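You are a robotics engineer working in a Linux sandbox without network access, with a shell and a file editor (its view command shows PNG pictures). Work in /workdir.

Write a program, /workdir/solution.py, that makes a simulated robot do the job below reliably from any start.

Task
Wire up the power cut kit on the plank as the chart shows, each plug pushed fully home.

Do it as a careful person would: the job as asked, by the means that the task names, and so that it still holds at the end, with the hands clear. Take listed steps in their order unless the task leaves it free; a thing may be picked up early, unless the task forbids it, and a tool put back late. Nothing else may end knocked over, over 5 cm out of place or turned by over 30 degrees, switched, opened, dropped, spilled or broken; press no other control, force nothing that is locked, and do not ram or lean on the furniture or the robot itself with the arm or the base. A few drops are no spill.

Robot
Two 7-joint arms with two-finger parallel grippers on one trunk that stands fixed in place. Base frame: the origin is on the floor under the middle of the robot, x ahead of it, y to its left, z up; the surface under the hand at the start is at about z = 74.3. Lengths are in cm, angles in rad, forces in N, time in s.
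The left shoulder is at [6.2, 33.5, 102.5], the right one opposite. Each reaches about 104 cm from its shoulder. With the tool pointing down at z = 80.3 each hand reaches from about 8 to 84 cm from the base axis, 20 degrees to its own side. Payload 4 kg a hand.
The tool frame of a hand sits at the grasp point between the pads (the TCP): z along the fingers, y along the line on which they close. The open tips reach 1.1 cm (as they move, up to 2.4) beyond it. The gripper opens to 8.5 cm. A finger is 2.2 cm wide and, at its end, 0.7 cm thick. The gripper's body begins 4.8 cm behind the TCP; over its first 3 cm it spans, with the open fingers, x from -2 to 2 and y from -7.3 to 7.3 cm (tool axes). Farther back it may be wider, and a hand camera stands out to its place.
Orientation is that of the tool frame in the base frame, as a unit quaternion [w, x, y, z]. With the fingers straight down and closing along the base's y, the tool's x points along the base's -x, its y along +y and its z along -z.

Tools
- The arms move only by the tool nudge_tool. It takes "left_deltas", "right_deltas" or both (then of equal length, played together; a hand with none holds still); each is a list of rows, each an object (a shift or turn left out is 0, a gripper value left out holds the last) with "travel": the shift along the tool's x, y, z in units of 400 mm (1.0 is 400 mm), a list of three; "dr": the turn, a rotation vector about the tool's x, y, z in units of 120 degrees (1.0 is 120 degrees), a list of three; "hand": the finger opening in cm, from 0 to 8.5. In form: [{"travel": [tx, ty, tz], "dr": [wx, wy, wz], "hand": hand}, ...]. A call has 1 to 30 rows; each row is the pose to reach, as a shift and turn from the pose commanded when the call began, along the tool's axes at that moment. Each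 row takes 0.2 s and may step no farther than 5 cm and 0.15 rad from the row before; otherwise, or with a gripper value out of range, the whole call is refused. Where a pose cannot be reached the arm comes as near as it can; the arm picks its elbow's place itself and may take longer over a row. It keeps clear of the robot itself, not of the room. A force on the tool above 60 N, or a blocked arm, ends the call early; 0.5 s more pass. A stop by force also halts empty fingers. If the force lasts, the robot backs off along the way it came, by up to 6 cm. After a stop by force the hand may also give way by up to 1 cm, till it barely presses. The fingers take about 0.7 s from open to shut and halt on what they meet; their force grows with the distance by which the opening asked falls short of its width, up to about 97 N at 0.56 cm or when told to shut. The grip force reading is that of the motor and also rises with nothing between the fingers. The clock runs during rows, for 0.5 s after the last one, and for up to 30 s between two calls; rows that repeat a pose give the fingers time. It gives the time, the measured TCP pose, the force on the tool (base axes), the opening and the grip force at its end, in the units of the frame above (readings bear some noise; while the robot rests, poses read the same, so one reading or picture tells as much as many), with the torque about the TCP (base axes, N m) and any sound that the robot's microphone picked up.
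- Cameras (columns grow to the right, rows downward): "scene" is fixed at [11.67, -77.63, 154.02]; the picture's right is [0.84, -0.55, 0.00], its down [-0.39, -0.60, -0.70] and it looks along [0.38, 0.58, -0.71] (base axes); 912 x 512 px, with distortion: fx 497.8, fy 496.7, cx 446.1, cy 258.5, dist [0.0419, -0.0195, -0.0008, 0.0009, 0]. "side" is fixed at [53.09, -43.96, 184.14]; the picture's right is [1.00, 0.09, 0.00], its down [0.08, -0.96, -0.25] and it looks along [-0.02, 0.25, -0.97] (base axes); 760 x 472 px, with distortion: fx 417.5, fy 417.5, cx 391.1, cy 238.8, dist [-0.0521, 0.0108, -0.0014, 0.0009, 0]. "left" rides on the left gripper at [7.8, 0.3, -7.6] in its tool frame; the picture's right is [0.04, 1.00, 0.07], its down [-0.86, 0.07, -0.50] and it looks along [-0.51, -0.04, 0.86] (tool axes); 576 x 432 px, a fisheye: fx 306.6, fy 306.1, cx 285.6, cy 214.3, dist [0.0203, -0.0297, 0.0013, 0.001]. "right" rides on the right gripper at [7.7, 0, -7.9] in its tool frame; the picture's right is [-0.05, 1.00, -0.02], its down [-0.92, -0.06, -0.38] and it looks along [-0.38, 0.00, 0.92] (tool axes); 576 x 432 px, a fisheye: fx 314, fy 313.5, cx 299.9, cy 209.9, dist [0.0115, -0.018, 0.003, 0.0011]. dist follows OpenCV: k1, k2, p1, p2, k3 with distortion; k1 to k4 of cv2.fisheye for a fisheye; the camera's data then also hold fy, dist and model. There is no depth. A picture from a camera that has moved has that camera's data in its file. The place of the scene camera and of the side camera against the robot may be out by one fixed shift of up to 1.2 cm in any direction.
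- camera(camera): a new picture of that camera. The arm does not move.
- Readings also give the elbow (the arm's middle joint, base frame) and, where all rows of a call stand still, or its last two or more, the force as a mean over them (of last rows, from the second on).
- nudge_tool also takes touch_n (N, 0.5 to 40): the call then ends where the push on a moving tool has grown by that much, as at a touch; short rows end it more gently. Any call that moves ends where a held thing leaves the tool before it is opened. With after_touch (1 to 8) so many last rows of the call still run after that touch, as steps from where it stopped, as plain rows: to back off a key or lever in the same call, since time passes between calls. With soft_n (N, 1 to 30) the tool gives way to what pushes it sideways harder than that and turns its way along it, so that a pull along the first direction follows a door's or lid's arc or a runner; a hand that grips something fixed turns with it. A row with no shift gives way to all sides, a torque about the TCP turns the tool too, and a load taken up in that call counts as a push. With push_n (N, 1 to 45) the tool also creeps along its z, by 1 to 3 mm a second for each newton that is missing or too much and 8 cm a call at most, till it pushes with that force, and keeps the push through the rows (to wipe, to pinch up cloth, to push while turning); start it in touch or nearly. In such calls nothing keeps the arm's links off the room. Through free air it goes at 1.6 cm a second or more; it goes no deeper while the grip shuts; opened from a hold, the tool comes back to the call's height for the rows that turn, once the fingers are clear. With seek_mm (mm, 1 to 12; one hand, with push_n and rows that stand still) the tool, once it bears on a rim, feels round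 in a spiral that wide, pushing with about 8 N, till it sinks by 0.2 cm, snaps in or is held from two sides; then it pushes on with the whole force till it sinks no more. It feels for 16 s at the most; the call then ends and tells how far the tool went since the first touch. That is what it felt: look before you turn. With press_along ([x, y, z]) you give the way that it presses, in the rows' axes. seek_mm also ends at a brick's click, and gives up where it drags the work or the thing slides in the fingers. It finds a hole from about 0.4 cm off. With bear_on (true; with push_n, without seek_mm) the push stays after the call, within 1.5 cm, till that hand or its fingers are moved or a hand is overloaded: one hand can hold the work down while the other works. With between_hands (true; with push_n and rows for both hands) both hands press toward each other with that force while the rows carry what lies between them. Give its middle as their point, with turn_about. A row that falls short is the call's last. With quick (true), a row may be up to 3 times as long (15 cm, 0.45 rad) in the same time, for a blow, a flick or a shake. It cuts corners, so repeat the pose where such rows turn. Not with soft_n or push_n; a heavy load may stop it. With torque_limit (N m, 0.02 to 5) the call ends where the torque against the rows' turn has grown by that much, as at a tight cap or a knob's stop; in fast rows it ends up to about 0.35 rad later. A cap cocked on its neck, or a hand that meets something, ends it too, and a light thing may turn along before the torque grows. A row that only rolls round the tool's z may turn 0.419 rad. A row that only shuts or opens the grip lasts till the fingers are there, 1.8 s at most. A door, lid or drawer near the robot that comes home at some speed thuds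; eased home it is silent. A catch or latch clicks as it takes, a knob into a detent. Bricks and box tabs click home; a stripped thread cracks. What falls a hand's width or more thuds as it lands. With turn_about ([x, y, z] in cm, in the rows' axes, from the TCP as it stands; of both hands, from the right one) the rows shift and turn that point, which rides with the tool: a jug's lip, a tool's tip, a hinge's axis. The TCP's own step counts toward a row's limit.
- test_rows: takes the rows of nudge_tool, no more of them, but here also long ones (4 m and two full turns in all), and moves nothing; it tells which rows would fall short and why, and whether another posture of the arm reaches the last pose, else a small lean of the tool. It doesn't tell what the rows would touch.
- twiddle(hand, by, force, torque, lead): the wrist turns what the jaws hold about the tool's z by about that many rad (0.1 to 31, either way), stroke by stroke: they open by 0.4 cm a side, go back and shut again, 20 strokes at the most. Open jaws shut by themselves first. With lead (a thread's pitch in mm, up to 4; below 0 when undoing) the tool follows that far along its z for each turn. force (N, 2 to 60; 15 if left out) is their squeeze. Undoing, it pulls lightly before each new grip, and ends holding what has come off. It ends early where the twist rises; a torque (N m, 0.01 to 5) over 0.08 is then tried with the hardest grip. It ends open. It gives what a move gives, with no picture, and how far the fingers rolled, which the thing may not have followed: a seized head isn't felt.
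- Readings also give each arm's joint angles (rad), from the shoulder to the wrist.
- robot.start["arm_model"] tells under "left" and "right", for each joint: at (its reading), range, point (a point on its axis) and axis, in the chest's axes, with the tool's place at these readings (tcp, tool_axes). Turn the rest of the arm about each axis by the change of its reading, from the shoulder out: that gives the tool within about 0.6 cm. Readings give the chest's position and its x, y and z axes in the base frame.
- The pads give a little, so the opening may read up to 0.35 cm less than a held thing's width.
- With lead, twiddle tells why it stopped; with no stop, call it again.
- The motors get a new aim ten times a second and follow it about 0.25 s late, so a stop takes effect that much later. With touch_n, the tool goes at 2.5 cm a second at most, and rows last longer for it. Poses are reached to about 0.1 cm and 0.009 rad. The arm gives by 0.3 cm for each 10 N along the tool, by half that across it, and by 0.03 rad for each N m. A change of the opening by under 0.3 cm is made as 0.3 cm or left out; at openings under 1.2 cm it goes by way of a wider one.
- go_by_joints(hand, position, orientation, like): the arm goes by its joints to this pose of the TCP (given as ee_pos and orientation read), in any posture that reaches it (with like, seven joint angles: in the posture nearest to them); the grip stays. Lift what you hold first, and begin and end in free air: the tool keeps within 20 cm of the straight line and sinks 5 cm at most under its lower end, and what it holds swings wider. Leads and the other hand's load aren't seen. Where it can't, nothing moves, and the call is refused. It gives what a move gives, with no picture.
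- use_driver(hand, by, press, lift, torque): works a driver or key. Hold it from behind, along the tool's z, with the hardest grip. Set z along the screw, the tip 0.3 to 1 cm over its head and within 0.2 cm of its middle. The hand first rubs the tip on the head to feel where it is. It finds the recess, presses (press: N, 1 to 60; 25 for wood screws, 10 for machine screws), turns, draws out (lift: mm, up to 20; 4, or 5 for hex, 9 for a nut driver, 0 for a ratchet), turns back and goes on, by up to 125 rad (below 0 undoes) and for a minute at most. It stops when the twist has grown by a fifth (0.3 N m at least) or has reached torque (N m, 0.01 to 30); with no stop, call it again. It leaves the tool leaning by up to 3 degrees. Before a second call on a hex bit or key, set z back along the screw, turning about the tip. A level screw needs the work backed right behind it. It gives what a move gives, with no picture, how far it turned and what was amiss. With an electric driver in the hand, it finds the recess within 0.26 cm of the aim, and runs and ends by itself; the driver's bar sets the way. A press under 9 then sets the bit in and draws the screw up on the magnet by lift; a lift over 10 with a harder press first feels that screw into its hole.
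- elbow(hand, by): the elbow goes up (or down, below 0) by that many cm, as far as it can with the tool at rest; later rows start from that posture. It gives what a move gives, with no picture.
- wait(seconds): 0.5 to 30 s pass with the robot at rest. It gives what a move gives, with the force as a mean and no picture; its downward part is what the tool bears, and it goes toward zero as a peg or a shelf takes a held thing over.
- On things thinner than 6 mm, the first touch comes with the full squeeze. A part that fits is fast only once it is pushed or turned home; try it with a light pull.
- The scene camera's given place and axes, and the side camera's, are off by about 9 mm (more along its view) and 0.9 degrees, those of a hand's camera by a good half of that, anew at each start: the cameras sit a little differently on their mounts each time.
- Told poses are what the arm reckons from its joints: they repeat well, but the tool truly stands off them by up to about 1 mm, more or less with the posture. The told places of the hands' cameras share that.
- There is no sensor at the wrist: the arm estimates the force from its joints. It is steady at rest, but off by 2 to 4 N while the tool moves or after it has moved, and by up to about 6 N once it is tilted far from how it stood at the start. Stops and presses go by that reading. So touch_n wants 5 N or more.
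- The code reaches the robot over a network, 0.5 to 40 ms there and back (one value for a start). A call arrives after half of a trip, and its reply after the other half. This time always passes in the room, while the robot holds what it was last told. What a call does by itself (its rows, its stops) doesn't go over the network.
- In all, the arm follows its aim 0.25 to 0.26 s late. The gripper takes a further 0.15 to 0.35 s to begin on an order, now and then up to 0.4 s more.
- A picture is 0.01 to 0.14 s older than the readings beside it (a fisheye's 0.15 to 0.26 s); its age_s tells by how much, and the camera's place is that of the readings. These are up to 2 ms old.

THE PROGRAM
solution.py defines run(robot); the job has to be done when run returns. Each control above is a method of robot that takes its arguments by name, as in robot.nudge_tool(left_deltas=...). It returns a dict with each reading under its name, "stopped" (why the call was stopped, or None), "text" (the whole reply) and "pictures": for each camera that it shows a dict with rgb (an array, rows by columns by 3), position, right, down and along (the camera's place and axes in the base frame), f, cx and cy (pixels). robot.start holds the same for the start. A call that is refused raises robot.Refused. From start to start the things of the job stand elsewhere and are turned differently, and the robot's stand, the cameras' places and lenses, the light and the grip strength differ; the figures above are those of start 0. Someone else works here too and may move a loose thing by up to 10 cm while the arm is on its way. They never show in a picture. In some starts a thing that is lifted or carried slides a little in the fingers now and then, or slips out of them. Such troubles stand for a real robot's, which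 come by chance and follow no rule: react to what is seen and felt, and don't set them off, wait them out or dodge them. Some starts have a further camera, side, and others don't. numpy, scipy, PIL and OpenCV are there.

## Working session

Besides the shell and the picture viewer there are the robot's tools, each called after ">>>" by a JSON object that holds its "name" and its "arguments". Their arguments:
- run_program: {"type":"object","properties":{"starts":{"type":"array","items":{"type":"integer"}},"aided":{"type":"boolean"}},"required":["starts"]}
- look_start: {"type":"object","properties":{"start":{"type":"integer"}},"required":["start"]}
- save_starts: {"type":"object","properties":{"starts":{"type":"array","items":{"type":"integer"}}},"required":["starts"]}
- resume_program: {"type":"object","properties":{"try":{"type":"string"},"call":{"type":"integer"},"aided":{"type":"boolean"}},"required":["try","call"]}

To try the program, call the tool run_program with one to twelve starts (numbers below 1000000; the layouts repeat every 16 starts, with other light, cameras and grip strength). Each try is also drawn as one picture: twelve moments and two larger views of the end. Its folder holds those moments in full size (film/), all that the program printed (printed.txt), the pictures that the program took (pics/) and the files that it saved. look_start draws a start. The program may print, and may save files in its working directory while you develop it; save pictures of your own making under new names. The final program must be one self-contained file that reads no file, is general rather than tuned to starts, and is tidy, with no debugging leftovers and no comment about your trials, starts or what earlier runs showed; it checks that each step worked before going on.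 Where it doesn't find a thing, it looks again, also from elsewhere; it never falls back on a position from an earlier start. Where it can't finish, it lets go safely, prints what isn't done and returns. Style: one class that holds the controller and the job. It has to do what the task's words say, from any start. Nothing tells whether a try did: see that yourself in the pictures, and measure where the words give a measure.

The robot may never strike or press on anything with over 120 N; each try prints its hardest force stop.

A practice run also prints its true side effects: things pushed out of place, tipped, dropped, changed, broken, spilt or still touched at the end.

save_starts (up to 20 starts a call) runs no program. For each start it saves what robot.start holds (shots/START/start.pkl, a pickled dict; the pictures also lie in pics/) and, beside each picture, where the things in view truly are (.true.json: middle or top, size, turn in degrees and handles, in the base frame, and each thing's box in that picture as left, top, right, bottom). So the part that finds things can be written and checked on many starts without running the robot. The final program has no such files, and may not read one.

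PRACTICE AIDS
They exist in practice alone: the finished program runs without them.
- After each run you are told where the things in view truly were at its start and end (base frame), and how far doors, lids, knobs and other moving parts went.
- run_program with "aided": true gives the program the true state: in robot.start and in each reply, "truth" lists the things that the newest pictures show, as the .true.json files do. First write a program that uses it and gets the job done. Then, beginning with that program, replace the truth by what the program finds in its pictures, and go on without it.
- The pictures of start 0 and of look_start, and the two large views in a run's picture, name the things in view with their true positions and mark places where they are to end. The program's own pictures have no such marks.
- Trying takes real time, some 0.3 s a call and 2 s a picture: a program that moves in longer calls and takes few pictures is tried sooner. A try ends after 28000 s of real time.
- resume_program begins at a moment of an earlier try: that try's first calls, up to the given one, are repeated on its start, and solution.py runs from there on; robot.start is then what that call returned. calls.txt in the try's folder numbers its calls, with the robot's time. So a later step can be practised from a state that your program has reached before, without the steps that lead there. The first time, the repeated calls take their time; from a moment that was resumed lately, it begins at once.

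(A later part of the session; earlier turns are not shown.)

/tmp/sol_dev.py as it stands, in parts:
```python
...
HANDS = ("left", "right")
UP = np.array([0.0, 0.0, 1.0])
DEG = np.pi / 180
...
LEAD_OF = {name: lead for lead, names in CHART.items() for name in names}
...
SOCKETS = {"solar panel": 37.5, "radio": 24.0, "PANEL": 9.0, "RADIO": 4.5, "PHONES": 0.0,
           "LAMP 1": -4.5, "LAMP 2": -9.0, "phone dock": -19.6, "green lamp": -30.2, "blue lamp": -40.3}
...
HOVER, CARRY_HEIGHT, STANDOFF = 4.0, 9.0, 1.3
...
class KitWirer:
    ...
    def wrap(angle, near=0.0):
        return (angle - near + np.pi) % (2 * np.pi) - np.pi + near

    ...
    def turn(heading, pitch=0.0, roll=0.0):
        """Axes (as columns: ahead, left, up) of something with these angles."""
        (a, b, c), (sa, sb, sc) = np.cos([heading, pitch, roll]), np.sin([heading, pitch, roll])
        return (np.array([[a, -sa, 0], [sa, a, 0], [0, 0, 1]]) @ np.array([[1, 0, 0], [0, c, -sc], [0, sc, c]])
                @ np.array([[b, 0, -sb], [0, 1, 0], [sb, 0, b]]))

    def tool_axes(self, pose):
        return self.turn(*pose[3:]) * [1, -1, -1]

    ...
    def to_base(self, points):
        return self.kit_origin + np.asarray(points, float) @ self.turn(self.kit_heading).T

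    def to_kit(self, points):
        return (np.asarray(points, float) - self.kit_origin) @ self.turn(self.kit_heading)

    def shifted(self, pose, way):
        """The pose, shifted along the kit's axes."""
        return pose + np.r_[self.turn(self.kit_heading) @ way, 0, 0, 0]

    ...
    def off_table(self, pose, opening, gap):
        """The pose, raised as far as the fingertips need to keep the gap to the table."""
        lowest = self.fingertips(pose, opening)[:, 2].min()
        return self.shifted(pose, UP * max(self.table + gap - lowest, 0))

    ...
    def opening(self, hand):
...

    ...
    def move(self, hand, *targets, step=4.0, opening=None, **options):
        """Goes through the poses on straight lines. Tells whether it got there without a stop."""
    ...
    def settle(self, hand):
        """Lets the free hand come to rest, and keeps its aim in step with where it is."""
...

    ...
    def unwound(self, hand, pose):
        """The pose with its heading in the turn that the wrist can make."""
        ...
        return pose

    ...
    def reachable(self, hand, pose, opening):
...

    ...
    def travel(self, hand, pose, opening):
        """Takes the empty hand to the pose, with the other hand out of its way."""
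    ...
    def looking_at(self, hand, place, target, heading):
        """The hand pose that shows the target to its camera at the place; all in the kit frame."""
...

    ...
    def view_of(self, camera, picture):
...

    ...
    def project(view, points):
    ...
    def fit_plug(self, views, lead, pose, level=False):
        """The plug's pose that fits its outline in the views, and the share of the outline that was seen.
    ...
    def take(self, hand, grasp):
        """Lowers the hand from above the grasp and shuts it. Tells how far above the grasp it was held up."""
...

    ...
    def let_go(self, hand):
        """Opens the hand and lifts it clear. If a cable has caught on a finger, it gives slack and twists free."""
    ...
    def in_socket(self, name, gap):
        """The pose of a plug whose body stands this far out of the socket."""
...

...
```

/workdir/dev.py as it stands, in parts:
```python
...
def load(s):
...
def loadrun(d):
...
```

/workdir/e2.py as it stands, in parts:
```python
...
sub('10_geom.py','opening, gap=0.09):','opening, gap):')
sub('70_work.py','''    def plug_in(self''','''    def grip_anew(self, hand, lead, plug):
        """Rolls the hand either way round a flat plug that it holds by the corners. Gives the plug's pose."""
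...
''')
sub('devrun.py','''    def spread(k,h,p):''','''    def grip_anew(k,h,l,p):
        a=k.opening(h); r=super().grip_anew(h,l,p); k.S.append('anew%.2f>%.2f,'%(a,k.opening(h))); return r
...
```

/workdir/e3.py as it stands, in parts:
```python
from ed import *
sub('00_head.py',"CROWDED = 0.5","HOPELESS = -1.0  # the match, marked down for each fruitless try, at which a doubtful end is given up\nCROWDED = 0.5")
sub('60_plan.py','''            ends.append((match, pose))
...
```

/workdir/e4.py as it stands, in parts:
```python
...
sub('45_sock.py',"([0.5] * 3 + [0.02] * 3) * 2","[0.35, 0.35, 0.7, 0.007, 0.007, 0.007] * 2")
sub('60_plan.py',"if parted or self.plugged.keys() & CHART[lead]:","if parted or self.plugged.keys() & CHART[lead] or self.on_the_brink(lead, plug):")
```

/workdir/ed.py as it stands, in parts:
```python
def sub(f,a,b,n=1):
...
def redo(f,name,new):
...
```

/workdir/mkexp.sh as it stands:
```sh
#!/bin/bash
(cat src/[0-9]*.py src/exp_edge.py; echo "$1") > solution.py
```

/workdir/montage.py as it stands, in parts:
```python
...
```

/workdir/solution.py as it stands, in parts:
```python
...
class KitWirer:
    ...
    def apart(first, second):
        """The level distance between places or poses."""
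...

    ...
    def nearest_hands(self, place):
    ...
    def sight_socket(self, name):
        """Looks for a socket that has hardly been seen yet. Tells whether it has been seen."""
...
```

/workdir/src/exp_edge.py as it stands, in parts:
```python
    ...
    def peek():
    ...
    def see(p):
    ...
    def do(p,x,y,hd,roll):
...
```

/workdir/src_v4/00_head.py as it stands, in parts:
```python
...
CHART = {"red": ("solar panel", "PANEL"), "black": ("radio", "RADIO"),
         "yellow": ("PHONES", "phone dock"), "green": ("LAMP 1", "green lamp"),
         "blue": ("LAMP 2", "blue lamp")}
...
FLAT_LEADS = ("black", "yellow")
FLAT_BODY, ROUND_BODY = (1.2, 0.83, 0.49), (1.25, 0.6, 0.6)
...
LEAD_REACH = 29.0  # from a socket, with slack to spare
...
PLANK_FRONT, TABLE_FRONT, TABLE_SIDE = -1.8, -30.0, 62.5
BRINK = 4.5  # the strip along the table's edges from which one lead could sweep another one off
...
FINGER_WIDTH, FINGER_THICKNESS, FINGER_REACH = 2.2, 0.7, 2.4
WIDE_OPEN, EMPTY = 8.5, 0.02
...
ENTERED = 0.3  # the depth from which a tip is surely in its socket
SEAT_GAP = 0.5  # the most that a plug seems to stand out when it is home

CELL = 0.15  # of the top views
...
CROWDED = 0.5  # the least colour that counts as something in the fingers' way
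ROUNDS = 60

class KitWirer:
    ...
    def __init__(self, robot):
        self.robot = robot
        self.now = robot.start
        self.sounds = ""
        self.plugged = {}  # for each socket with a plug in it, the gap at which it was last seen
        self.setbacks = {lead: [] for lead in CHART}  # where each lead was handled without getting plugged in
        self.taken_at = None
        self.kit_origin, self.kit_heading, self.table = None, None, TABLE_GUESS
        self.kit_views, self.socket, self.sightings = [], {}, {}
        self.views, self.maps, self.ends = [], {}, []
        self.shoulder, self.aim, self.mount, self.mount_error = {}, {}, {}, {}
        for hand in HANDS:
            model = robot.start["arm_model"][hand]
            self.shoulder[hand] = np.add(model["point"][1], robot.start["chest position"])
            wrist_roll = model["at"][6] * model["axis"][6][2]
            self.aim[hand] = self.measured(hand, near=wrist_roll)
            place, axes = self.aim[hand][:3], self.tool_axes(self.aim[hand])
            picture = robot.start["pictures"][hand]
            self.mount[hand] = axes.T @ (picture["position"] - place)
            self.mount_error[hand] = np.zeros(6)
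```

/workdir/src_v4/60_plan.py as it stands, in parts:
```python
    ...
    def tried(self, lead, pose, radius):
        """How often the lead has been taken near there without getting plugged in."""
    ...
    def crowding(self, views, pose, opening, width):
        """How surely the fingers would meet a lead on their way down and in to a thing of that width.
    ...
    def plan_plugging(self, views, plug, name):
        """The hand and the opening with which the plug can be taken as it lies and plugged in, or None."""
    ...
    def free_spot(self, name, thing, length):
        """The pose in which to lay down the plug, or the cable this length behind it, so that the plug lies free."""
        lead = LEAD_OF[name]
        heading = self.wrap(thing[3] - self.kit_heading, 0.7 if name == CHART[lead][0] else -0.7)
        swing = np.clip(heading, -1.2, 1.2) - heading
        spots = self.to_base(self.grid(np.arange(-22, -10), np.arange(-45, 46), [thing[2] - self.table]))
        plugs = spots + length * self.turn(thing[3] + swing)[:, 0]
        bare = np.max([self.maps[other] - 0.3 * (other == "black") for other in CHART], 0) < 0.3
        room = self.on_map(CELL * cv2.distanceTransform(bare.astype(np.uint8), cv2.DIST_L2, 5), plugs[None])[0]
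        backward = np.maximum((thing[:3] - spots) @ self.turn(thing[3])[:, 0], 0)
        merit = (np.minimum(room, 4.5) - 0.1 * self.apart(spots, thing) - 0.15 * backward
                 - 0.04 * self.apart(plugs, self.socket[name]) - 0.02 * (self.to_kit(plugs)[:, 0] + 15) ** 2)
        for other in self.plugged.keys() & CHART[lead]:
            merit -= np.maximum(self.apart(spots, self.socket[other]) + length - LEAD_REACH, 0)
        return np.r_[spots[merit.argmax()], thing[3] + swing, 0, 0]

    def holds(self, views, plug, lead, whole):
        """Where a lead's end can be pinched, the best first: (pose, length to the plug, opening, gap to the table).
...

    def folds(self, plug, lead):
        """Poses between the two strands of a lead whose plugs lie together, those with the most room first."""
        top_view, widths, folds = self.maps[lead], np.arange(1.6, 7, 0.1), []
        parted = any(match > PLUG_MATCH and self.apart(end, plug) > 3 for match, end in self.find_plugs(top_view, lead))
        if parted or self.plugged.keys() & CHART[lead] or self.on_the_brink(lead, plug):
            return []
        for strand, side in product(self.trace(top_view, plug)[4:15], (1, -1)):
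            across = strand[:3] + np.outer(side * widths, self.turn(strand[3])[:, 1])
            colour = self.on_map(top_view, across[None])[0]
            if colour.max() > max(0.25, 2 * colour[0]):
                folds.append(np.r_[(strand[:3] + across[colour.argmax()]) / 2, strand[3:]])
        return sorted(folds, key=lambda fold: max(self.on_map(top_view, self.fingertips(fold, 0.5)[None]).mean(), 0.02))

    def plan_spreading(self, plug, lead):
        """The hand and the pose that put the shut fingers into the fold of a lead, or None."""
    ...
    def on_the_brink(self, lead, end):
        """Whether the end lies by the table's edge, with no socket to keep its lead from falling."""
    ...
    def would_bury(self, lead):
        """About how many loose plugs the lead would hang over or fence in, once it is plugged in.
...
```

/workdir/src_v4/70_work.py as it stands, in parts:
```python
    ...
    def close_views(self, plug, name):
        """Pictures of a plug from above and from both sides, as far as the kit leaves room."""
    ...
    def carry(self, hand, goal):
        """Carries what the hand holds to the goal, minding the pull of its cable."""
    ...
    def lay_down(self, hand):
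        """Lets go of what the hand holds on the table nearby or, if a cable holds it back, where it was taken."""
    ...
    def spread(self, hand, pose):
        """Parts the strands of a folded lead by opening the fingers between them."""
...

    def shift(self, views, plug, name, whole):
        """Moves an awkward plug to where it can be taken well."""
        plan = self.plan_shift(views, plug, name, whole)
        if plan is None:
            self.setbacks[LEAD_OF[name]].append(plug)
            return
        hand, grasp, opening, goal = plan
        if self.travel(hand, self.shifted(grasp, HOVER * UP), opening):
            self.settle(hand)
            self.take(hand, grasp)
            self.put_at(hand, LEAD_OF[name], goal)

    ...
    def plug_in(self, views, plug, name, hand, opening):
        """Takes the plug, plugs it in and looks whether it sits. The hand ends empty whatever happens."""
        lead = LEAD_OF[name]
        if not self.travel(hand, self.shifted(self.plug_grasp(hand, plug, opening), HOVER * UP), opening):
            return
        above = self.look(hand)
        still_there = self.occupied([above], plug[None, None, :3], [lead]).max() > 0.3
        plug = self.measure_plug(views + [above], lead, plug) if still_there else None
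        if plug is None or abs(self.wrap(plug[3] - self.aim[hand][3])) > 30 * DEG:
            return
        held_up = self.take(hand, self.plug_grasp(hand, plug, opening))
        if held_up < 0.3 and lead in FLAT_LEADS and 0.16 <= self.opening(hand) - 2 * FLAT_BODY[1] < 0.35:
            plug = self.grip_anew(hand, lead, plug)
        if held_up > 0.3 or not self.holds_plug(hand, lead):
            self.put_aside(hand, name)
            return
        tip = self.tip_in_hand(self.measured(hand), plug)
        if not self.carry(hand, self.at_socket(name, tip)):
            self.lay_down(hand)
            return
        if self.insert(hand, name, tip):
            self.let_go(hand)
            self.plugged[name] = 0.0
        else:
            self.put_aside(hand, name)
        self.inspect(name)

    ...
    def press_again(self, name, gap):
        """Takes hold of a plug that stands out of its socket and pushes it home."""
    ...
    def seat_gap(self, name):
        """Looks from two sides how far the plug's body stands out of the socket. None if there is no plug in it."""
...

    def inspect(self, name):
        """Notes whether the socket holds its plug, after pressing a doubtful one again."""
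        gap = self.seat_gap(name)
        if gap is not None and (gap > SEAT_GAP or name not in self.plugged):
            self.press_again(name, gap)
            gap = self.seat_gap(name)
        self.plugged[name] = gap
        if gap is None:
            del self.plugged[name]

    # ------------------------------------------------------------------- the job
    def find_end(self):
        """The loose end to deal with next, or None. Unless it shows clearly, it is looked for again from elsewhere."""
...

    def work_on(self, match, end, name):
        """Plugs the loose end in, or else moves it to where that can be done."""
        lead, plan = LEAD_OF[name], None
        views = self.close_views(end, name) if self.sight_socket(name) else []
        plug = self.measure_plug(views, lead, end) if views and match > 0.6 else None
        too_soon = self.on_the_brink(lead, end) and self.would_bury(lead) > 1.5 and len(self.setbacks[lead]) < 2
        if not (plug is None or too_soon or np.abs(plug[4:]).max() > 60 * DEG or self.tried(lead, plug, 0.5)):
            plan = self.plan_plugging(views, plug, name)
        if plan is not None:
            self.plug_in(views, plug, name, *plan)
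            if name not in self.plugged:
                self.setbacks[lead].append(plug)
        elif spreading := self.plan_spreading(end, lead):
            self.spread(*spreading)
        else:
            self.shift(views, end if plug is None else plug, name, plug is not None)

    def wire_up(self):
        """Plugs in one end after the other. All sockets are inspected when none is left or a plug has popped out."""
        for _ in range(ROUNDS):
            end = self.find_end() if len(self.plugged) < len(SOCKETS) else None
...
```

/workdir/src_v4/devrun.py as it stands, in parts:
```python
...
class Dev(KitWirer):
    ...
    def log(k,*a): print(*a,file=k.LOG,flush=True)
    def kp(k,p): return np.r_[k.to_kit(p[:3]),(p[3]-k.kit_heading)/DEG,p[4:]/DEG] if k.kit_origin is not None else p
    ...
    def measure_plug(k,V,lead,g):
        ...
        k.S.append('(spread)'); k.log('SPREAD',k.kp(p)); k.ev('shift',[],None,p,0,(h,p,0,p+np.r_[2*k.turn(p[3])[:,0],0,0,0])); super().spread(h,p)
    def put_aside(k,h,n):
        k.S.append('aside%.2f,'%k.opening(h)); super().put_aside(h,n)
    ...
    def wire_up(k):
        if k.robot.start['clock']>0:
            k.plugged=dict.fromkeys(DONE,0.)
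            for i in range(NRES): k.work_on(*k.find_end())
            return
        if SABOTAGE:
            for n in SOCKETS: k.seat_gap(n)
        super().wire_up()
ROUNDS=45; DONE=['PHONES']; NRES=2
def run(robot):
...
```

```bash
cd /workdir && python3 - <<'E'
s=open('src/exp_edge.py').read()
a=s.index("    def do("); 
s=s[:a]+'''    def do(p,l0,l1,back,l2,roll):
        print((l0,l1,back,l2,roll),end=' ')
        p[3]=k.wrap(p[3])
        def at(b,z,l,r):
            q=np.r_[p[:2]-b*k.turn(p[3])[:2,0],k.table+z,p[3],l*DEG,r*DEG]; q[:3]-=1.8*k.tool_axes(q)[:,2]; return k.off_table(q,2,.1)
        g=at(0,.5,l0,0)
        k.travel(h,k.shifted(g,HOVER*UP),2.8); k.settle(h); k.take(h,g); print('open',k.opening(h),end=' ')
        way=[at(back/2,2,(l0+l1)/2,0),at(back,3.2,l1,0),at(back/2,2.5,l2,roll)]
        print([k.reachable(h,q,2) for q in way],k.move(h,*way,step=2,touch_n=14),end=' '); peek(); k.let_go(h); return see(np.r_[(way[-1][:3]+1.8*k.tool_axes(way[-1])[:,2])[:2],p[2:4],0,0])
    p=see(np.r_[k.to_base(AT[:3]),AT[3]*DEG+k.kit_heading,0,0])
    for a in PLAN:
        p=do(p,*a)
        if abs(np.sin(p[5]))<.3: break
'''
open('src/exp_edge.py','w').write(s)
E
./mkexp.sh "KIT=([65.2,-12.7,74.33],-0.153); HAND='right'; NAME='phone dock'; AT=(-12.3,14.6,.8,65); Y=5; PLAN=[(0,75,5,30,-40)]*3"
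```

```text
(no output)
```

>>> {"name": "resume_program", "arguments": {"try": "040_start0", "call": 172, "aided": true}}

```text
start 0: the program ran to its end; ended at 454 s after 45 calls; force stops 0; side effects: none; picture: runs/043_start0/film.png
truly, at the start (base frame, cm): red lead middle [59.0, 4.6, 74.6]; red plug middle [58.2, -6.4, 74.9], turned -161.0 degrees; red plug middle [60.3, -8.2, 74.9], turned -178.0 degrees; black lead middle [53.1, 20.3, 74.6]; black plug middle [43.0, 12.8, 74.8], turned 119.0 degrees; black plug middle [54.5, 12.3, 74.8], turned 163.0 degrees; yellow lead middle [43.9, -7.4, 74.6]; yellow plug middle [47.3, 3.5, 74.8], turned -25.0 degrees; yellow plug middle [47.4, -0.3, 74.8], turned -13.0 degrees; green lead middle [52.8, -50.4, 74.6]; green plug middle [42.1, -54.4, 74.9], turned 125.0 degrees; green plug middle [46.1, -60.6, 74.9], turned 123.0 degrees; blue lead middle [43.9, -18.3, 74.6]; blue plug middle [48.3, -6.3, 74.9], turned -31.0 degrees; blue plug middle [53.9, -10.2, 74.9], turned -73.0 degrees
truly, at the end (base frame, cm): red lead middle [59.2, 4.3, 74.6]; red plug middle [56.7, -7.2, 74.9], turned -170.0 degrees; red plug middle [60.3, -8.3, 74.9], turned 178.0 degrees; black lead middle [53.1, 20.3, 74.6]; black plug middle [43.0, 12.8, 74.8], turned 119.0 degrees; black plug middle [54.5, 12.3, 74.8], turned 163.0 degrees; yellow lead middle [53.1, -8.5, 76.0]; yellow plug middle [64.0, -12.5, 79.0], turned -99.0 degrees; yellow plug middle [54.3, 1.3, 74.8], turned 4.0 degrees; green lead middle [52.8, -50.4, 74.6]; green plug middle [42.1, -54.4, 74.9], turned 125.0 degrees; green plug middle [46.1, -60.6, 74.9], turned 123.0 degrees; blue lead middle [44.0, -15.2, 74.5];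 blue plug middle [53.9, -5.8, 74.9], turned -50.0 degrees; blue plug middle [54.7, -9.8, 74.9], turned -61.0 degrees
 plug [-12.1  14.4   0.9] 77 [-0.   1.7] 90 [(89, 0.9)]
(0, 75, 5, 30, -40) open 0.96 [True, True, True] True [0.8 4.2] plug [-12.6  12.    0.6] 103 [-0.  1.] 90 [(-5, 0.85)]
```

```bash
cd /workdir && ./mkexp.sh "KIT=([65.2,-12.7,74.33],-0.153); HAND='right'; NAME='phone dock'; AT=(-12.3,14.6,.8,65); Y=5; PLAN=[(0,75,5,30,25)]*3"
```

```text
(no output)
```

>>> {"name": "resume_program", "arguments": {"try": "040_start0", "call": 172, "aided": true}}

```text
start 0: the program ran to its end; ended at 487 s after 71 calls; force stops 0; side effects: none; picture: runs/044_start0/film.png
truly, at the start (base frame, cm): red lead middle [59.0, 4.6, 74.6]; red plug middle [58.2, -6.4, 74.9], turned -161.0 degrees; red plug middle [60.3, -8.2, 74.9], turned -178.0 degrees; black lead middle [53.1, 20.3, 74.6]; black plug middle [43.0, 12.8, 74.8], turned 119.0 degrees; black plug middle [54.5, 12.3, 74.8], turned 163.0 degrees; yellow lead middle [43.9, -7.4, 74.6]; yellow plug middle [47.3, 3.5, 74.8], turned -25.0 degrees; yellow plug middle [47.4, -0.3, 74.8], turned -13.0 degrees; green lead middle [52.8, -50.4, 74.6]; green plug middle [42.1, -54.4, 74.9], turned 125.0 degrees; green plug middle [46.1, -60.6, 74.9], turned 123.0 degrees; blue lead middle [43.9, -18.3, 74.6]; blue plug middle [48.3, -6.3, 74.9], turned -31.0 degrees; blue plug middle [53.9, -10.2, 74.9], turned -73.0 degrees
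truly, at the end (base frame, cm): red lead middle [58.7, 4.1, 74.5]; red plug middle [56.6, -7.5, 74.9], turned -164.0 degrees; red plug middle [60.3, -8.3, 74.9], turned 177.0 degrees; black lead middle [53.1, 20.3, 74.6]; black plug middle [43.0, 12.8, 74.8], turned 119.0 degrees; black plug middle [54.5, 12.3, 74.8], turned 163.0 degrees; yellow lead middle [52.4, -9.7, 76.1]; yellow plug middle [64.0, -12.5, 79.0], turned -99.0 degrees; yellow plug middle [51.5, -0.2, 74.8], turned 21.0 degrees; green lead middle [52.8, -50.4, 74.6]; green plug middle [42.1, -54.4, 74.9], turned 125.0 degrees; green plug middle [46.1, -60.6, 74.9], turned 123.0 degrees; blue lead middle [43.6, -15.4, 74.5]; blue plug middle [53.2, -6.0, 74.9], turned -49.0 degrees; blue plug middle [54.7, -10.0, 74.9], turned -65.0 degrees
 plug [-12.1  14.4   0.9] 77 [-0.   1.7] 90 [(89, 0.88)]
(0, 75, 5, 30, 25) open 0.96 [True, True, True] True [1.1 3.8] plug [-12.6  12.2   0.9] 77 [-0.1  1.9] 94 [(90, 0.88)]
(0, 75, 5, 30, 25) open 0.96 [True, True, True] True [0.5 4.4] plug [-15.2  10.1   0.6] 119 [-0.  1.] 90 [(-1, 0.86)]
```

```bash
cd /workdir && cp final_v4.py solution.py; python3 -c "
import cv2,numpy as np
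cv2.imwrite('v/a.png',np.vstack([cv2.imread('runs/%s_start0/exp.png'%r) for r in ('043','044')]))"
```

```text
(no output)
```

View /workdir/v/a.png

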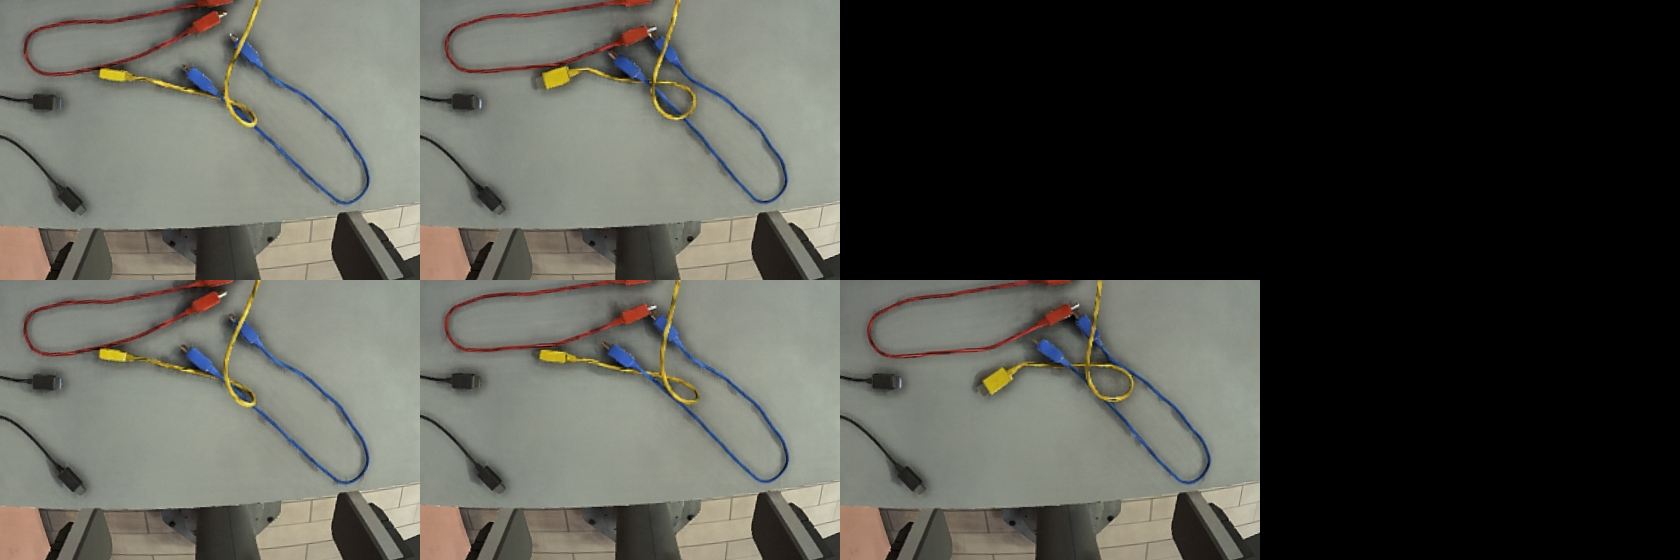

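```bash
cd /workdir && cat > t_kink.py <<'E'
from dev import *
k,ev=loadrun('037_start84'); k.plugged=dict.fromkeys(SOCKETS,0); print(k.kit_origin,k.kit_heading)
def at(p,b,z,l,r):
    q=np.r_[p[:2]-b*k.turn(p[3])[:2,0],k.table+z,p[3],l*DEG,r*DEG]; q[:3]-=1.8*k.tool_axes(q)[:,2]; return k.off_table(q,2,.1)
for x in (-12,-20):
  print('x',x,' headings',list(range(-150,151,30)))
  for y in range(-40,41,10):
    row=[]
    for hd in range(-150,151,30):
        p=np.r_[k.to_base([x,y,0]),k.kit_heading+hd*DEG]
        s=''
        for h in HANDS:
            ok=[l for l in (75,60) if k.reachable(h,k.unwound(h,at(p,5,3.2,l,0)),2) and any(k.reachable(h,k.unwound(h,at(p,2.5,2.5,30,r)),2) for r in (40,-40))]
            s+=h[0].upper() if 75 in ok else h[0] if ok else '.'
        row.append(s)
    print('%4d'%y,' '.join(row))
E
python3 t_kink.py
```

```text
[70.68 -2.31 73.37] 0.027484658394998043
x -12  headings [-150, -120, -90, -60, -30, 0, 30, 60, 90, 120, 150]
 -40 .. .. LR .r LR .. .R .R .. .. ..
 -30 .. .. LR LR LR L. .R .R .R .. ..
 -20 .. .. L. LR LR L. .R .r .R .. ..
 -10 .. .. L. LR Lr LR LR .R .R .. ..
   0 .. .. L. Lr LR LR LR .R .R .. ..
  10 .. .. L. L. .R LR LR LR .R .. ..
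  20 .. .. L. L. .r LR lR LR .R .. ..
  30 .. .. L. l. L. .R LR LR .R .. ..
  40 .. .. L. L. L. .. LR LR LR .. ..
x -20  headings [-150, -120, -90, -60, -30, 0, 30, 60, 90, 120, 150]
 -40 .. .. LR .r L. .. .r .R .. .. ..
 -30 .. .. LR Lr LR L. .R .R .R .. ..
 -20 .. l. LR LR LR L. .. .r .R .. ..
 -10 .. l. L. LR Lr L. L. .R .R .. ..
   0 .. l. L. LR LR LR L. .R .R .. ..
  10 .. l. L. L. .R LR LR LR .R .r ..
  20 .. .. L. L. .R .R .R LR .R .r ..
  30 .. .. L. .. .. .R LR LR .R .r ..
  40 .. .. L. L. L. .r .R .R LR .. ..
```

```bash
cd /workdir && cat ed.py && cat > t_gap116.py <<'E'
import sys,json
from dev import *
d='038_start116'
k,ev=loadrun('037_start84'); k.mount_error={h:np.zeros(6) for h in HANDS}
pics=sorted([p for p in glob.glob('runs/%s/pics/*.png'%d) if '/000_' not in p],key=lambda f:int(f.split('/')[-1].split('_')[0]))
V=[]
for p in pics:
    j=json.load(open(p[:-3]+'json')); h=p.split('_')[-1][:-4]; v=k.view_of(h,j); v['file']=p; v['at']=k.to_kit(v['place']); V.append(v)
def rgb(v):
    v['rgb']=cv2.imread(v['file'])[...,::-1].copy(); h=v['camera']; v['opening']=8.5
    v['hand_pose']=k.looking_at(h,v['at'],(-2,y,4.75),0); return v
for n in SOCKETS:
    y=k.to_kit(k.socket[n])[1]
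    S=[(i,v) for i,v in enumerate(V) if abs(v['at'][0]+2)<.7 and abs(v['at'][2]-23)<.7 and abs(abs(v['at'][1]-y)-5)<.35 and np.linalg.norm(k.project(v,k.socket[n])[0]-v['cx'])<40]
    out=[]
    for (i,a),(j,b) in zip(S,S[1:]):
        if j==i+1:
            W=[rgb(a),rgb(b)]; fits=[k.fit_plug(W,LEAD_OF[n],k.in_socket(n,g),level=True) for g in (-.3,0,.3,.6)]; p,s=max(fits,key=lambda f:f[1])
            out.append((i,round(float((k.in_socket(n,0)-p)[:3]@k.turn(k.kit_heading)[:,0]),2),round((p[3]-k.kit_heading)/DEG)))
    print(n,out)
E
python3 t_gap116.py
```

```text
def sub(f,a,b,n=1):
    f='/workdir/src/'+f; s=open(f).read(); assert a in s,(f,a); open(f,'w').write(s.replace(a,b) if n==0 else s.replace(a,b,n))
def redo(f,name,new):
    "replace a method"
    import re
    f='/workdir/src/'+f; s=open(f).read(); m=re.search(r'(    @staticmethod\n)?    def %s\(.*?\n(?=\n    (def|@|#)|\n*\Z|\n\ndef )'%name,s,re.S); assert m,name
    open(f,'w').write(s[:m.start()]+new+s[m.end()+(0 if new else 1):])
solar panel [(64, -0.3, 0), (132, 0.67, 1), (164, 0.64, 2), (514, 0.64, 0)]
radio [(66, -0.3, 0), (152, 0.78, -1), (166, 0.74, -1), (516, 0.76, -1)]
PANEL [(68, -0.3, 0), (142, 0.72, -1), (168, 0.39, 2), (518, 0.73, -1)]
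RADIO [(70, -0.3, 0), (162, 0.77, -3), (170, 0.82, -1), (520, 0.74, 0)]
PHONES [(48, -0.12, 1), (72, 0.84, -13), (73, 0.87, -6), (74, 0.81, -30), (172, -0.3, 0), (512, 0.27, 4), (522, 0.25, 9)]
LAMP 1 [(76, -0.3, 0), (121, 0.12, -3), (174, 0.11, 1), (524, 0.19, 0)]
LAMP 2 [(38, -0.3, 0), (78, 0.13, 1), (176, 0.13, 1), (526, 0.27, 9)]
phone dock [(80, -0.3, 0), (101, 0.25, 10), (178, 0.2, 12), (528, 0.51, 1)]
green lamp [(82, -0.3, 0), (111, 0.09, 1), (180, 0.09, -2), (530, 0.13, -1)]
blue lamp [(28, 0.04, 1), (84, 0.11, -2), (182, -0.05, 0), (532, -0.3, 0)]
```

```bash
cd /workdir && cat > e.py <<'E'
from ed import *
sub('00_head.py','''SEAT_GAP = 0.5  # the most that a plug seems to stand out when it is home
''','''USUAL_GAP, SEAT_GAP = 0.2, 0.5  # how far a plug seems to stand out when it is home, as a rule and at the most
CREEP = 0.12  # the growth of that gap at which the plug is pressed again
''')
sub('00_head.py','''        self.taken_at = None
''','''        self.on_edge = dict.fromkeys(CHART, False)  # whether the plug that was last put down stood on edge
        self.taken_at = None
''')
sub('00_head.py','ROUNDS = 60','ROUNDS = 70')
sub('60_plan.py','''            merit -= np.maximum(self.apart(spots, self.socket[other]) + length - LEAD_REACH, 0)
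''','''            merit -= np.maximum(self.apart(spots, self.socket[other]) + length - LEAD_REACH, 0)
        for place in self.setbacks[lead][4:][-4:]:
            merit -= 0.1 * np.maximum(7 - self.apart(plugs, place), 0)
''')
sub('60_plan.py','''    def folds(self''','''    def plan_toppling(self, views, plug, lead):
        """The hand and its way for laying a flat plug that stands on edge onto its face, or None.

        Its twisted cable would turn it back, so its nose is first raised until the cable keeps a kink."""
        def pinch(swing, back, height, lean, roll):
            pose = np.r_[plug[:2] - back * self.turn(plug[3])[:2, 0], self.table + height, plug[3] + swing, lean, roll]
            pose[:3] -= (FINGER_REACH - 0.6) * self.tool_axes(pose)[:, 2]
            return pose

        grasp, rolls = pinch(0, 0, 0.7, 0, 0), np.array([40, -40]) * DEG * (-1) ** len(self.setbacks[lead])
        if self.to_kit(plug[:3])[0] < TABLE_FRONT + BRINK + 2 or self.tried(lead, plug, 0.5):
            return None
        for swing, hand, roll in product((0, -0.35, 0.35, -0.7, 0.7), self.nearest_hands(plug), rolls):
            way = [self.unwound(hand, pose) for pose in (grasp, pinch(swing / 2, 2.5, 2, 37 * DEG, 0),
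                   pinch(swing, 5, 3.2, 75 * DEG, 0), pinch(swing, 2.5, 2.5, 30 * DEG, roll))]
            if all(self.reachable(hand, pose, 2.6) and abs(pose[3] - way[0][3]) < 1 for pose in way):
                return (hand, way) if self.crowding(views, grasp, 2.6, 2) < CROWDED else None
        return None

    def folds(self''')
redo('70_work.py','put_at','''    def holds_on_edge(self, hand, lead):
        return lead in FLAT_LEADS and abs(self.opening(hand) - 2 * FLAT_BODY[2]) < 0.2

    def put_at(self, hand, lead, goal):
        """Lays the held lead down at the goal."""
        self.on_edge[lead] = self.holds_on_edge(hand, lead)
        if self.opening(hand) > EMPTY and not self.carry(hand, goal) and self.aim[hand][2] > goal[2] + 1.5:
            self.lay_down(hand)
        else:
            self.let_go(hand)
''')
sub('70_work.py','''    def shift(self''','''    def topple(self, lead, hand, way):
        """Lays a flat plug onto its face, if the grip bears out that it stands on edge."""
        self.on_edge[lead] = False
        if self.travel(hand, self.shifted(way[0], HOVER * UP), 2.6):
            self.settle(hand)
            self.take(hand, way[0])
            if self.holds_on_edge(hand, lead):
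                self.move(hand, *way[1:-1], step=2, touch_n=14)
                self.move(hand, way[-1], step=2, touch_n=14)
            self.let_go(hand)

    def shift(self''')
redo('70_work.py','inspect','''    def inspect(self, name):
        """Notes whether the socket holds its plug, after pressing it again if it is doubtful or was much tugged at."""
        gap, tugged = self.seat_gap(name), len(self.setbacks[LEAD_OF[name]]) > 5
        if gap is not None and (tugged or gap > min(self.plugged.get(name, -np.inf) + CREEP, SEAT_GAP)):
            self.press_again(name, gap)
            gap = self.seat_gap(name)
        self.plugged[name] = gap
        if gap is None:
            del self.plugged[name]
''')
sub('70_work.py','self.plugged[name] = 0.0','self.plugged[name] = USUAL_GAP')
redo('70_work.py','work_on','''    def work_on(self, match, end, name):
        """Plugs the loose end in, or else brings it into a state in which that can be done."""
        lead = LEAD_OF[name]
        views = self.close_views(end, name) if self.sight_socket(name) else []
        plug = self.measure_plug(views, lead, end) if views and (match > 0.6 or self.on_edge[lead]) else None
        untried = plug is not None and abs(plug[4]) < 60 * DEG and not self.tried(lead, plug, 0.5)
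        on_edge = untried and (plug[5] > 60 * DEG or self.on_edge[lead])
        too_soon = self.on_the_brink(lead, end) and self.would_bury(lead) > 1.5 and len(self.setbacks[lead]) < 2
        if untried and not (on_edge or too_soon) and (plan := self.plan_plugging(views, plug, name)):
            self.plug_in(views, plug, name, *plan)
            if name not in self.plugged:
                self.setbacks[lead].append(plug)
        elif on_edge and (plan := self.plan_toppling(views, plug, lead)):
            self.topple(lead, *plan)
            self.setbacks[lead].append(plug)
        elif plan := self.plan_spreading(end, lead):
            self.spread(*plan)
        else:
            self.shift(views, end if plug is None else plug, name, plug is not None)
''')
sub('60_plan.py',' + BRINK + 2 or self.tried(lead, plug, 0.5):',' + BRINK + 2:')
sub('devrun.py','''    def put_aside(k''','''    def topple(k,l,h,w):
        k.S.append('(topple)'); k.log('TOPPLE',h,k.kp(w[-1])); super().topple(l,h,w)
    def put_aside(k''')
sub('devrun.py',"DONE=['PHONES']; NRES=2","DONE=['PHONES']; NRES=6")
sub('devrun.py',"            for i in range(NRES): k.work_on(*k.find_end())","            for i in range(NRES):\n                if len(k.plugged)==len(DONE): k.work_on(*k.find_end())")
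E
python3 e.py && cat src/[0-9]*.py src/devrun.py > solution.py && python3 -c "import solution" && awk 'length>120' src/[0-9]*.py
```

```text
(no output)
```

>>> {"name": "resume_program", "arguments": {"try": "040_start0", "call": 172}}

```text
start 0: the program ran to its end; ended at 774 s after 192 calls; force stops 0; side effects: none; picture: runs/045_start0/film.png
truly, at the start (base frame, cm): red lead middle [59.0, 4.6, 74.6]; red plug middle [58.2, -6.4, 74.9], turned -161.0 degrees; red plug middle [60.3, -8.2, 74.9], turned -178.0 degrees; black lead middle [53.1, 20.3, 74.6]; black plug middle [43.0, 12.8, 74.8], turned 119.0 degrees; black plug middle [54.5, 12.3, 74.8], turned 163.0 degrees; yellow lead middle [43.9, -7.4, 74.6]; yellow plug middle [47.3, 3.5, 74.8], turned -25.0 degrees; yellow plug middle [47.4, -0.3, 74.8], turned -13.0 degrees; green lead middle [52.8, -50.4, 74.6]; green plug middle [42.1, -54.4, 74.9], turned 125.0 degrees; green plug middle [46.1, -60.6, 74.9], turned 123.0 degrees; blue lead middle [43.9, -18.3, 74.6]; blue plug middle [48.3, -6.3, 74.9], turned -31.0 degrees; blue plug middle [53.9, -10.2, 74.9], turned -73.0 degrees
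truly, at the end (base frame, cm): red lead middle [59.5, 4.4, 74.6]; red plug middle [58.9, -7.1, 74.9], turned -170.0 degrees; red plug middle [60.3, -8.2, 74.9], turned -180.0 degrees; black lead middle [53.1, 20.3, 74.6]; black plug middle [43.0, 12.8, 74.8], turned 119.0 degrees; black plug middle [54.5, 12.3, 74.8], turned 163.0 degrees; yellow lead middle [57.0, -21.8, 77.5]; yellow plug middle [64.0, -12.5, 79.0], turned -98.0 degrees; yellow plug middle [61.0, -31.8, 79.0], turned -99.0 degrees; green lead middle [52.8, -50.4, 74.6]; green plug middle [42.1, -54.4, 74.9], turned 125.0 degrees; green plug middle [46.1, -60.6, 74.9], turned 123.0 degrees; blue lead middle [46.8, -24.1, 74.7]; blue plug middle [58.4, -18.9, 75.0], turned -45.0 degrees; blue plug middle [58.5, -21.0, 74.9], turned -85.0 degrees
Not done: the red lead is not home in the socket solar panel.
Not done: the black lead is not home in the socket radio.
Not done: the red lead is not home in the socket PANEL.
Not done: the black lead is not home in the socket RADIO.
Not done: the green lead is not home in the socket LAMP 1.
Not done: the blue lead is not home in the socket LAMP 2.
Not done: the green lead is not home in the socket green lamp.
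Not done: the blue lead is not home in the socket blue lamp.
 phone:(edge) phone:(topple) phone:01. 431
```

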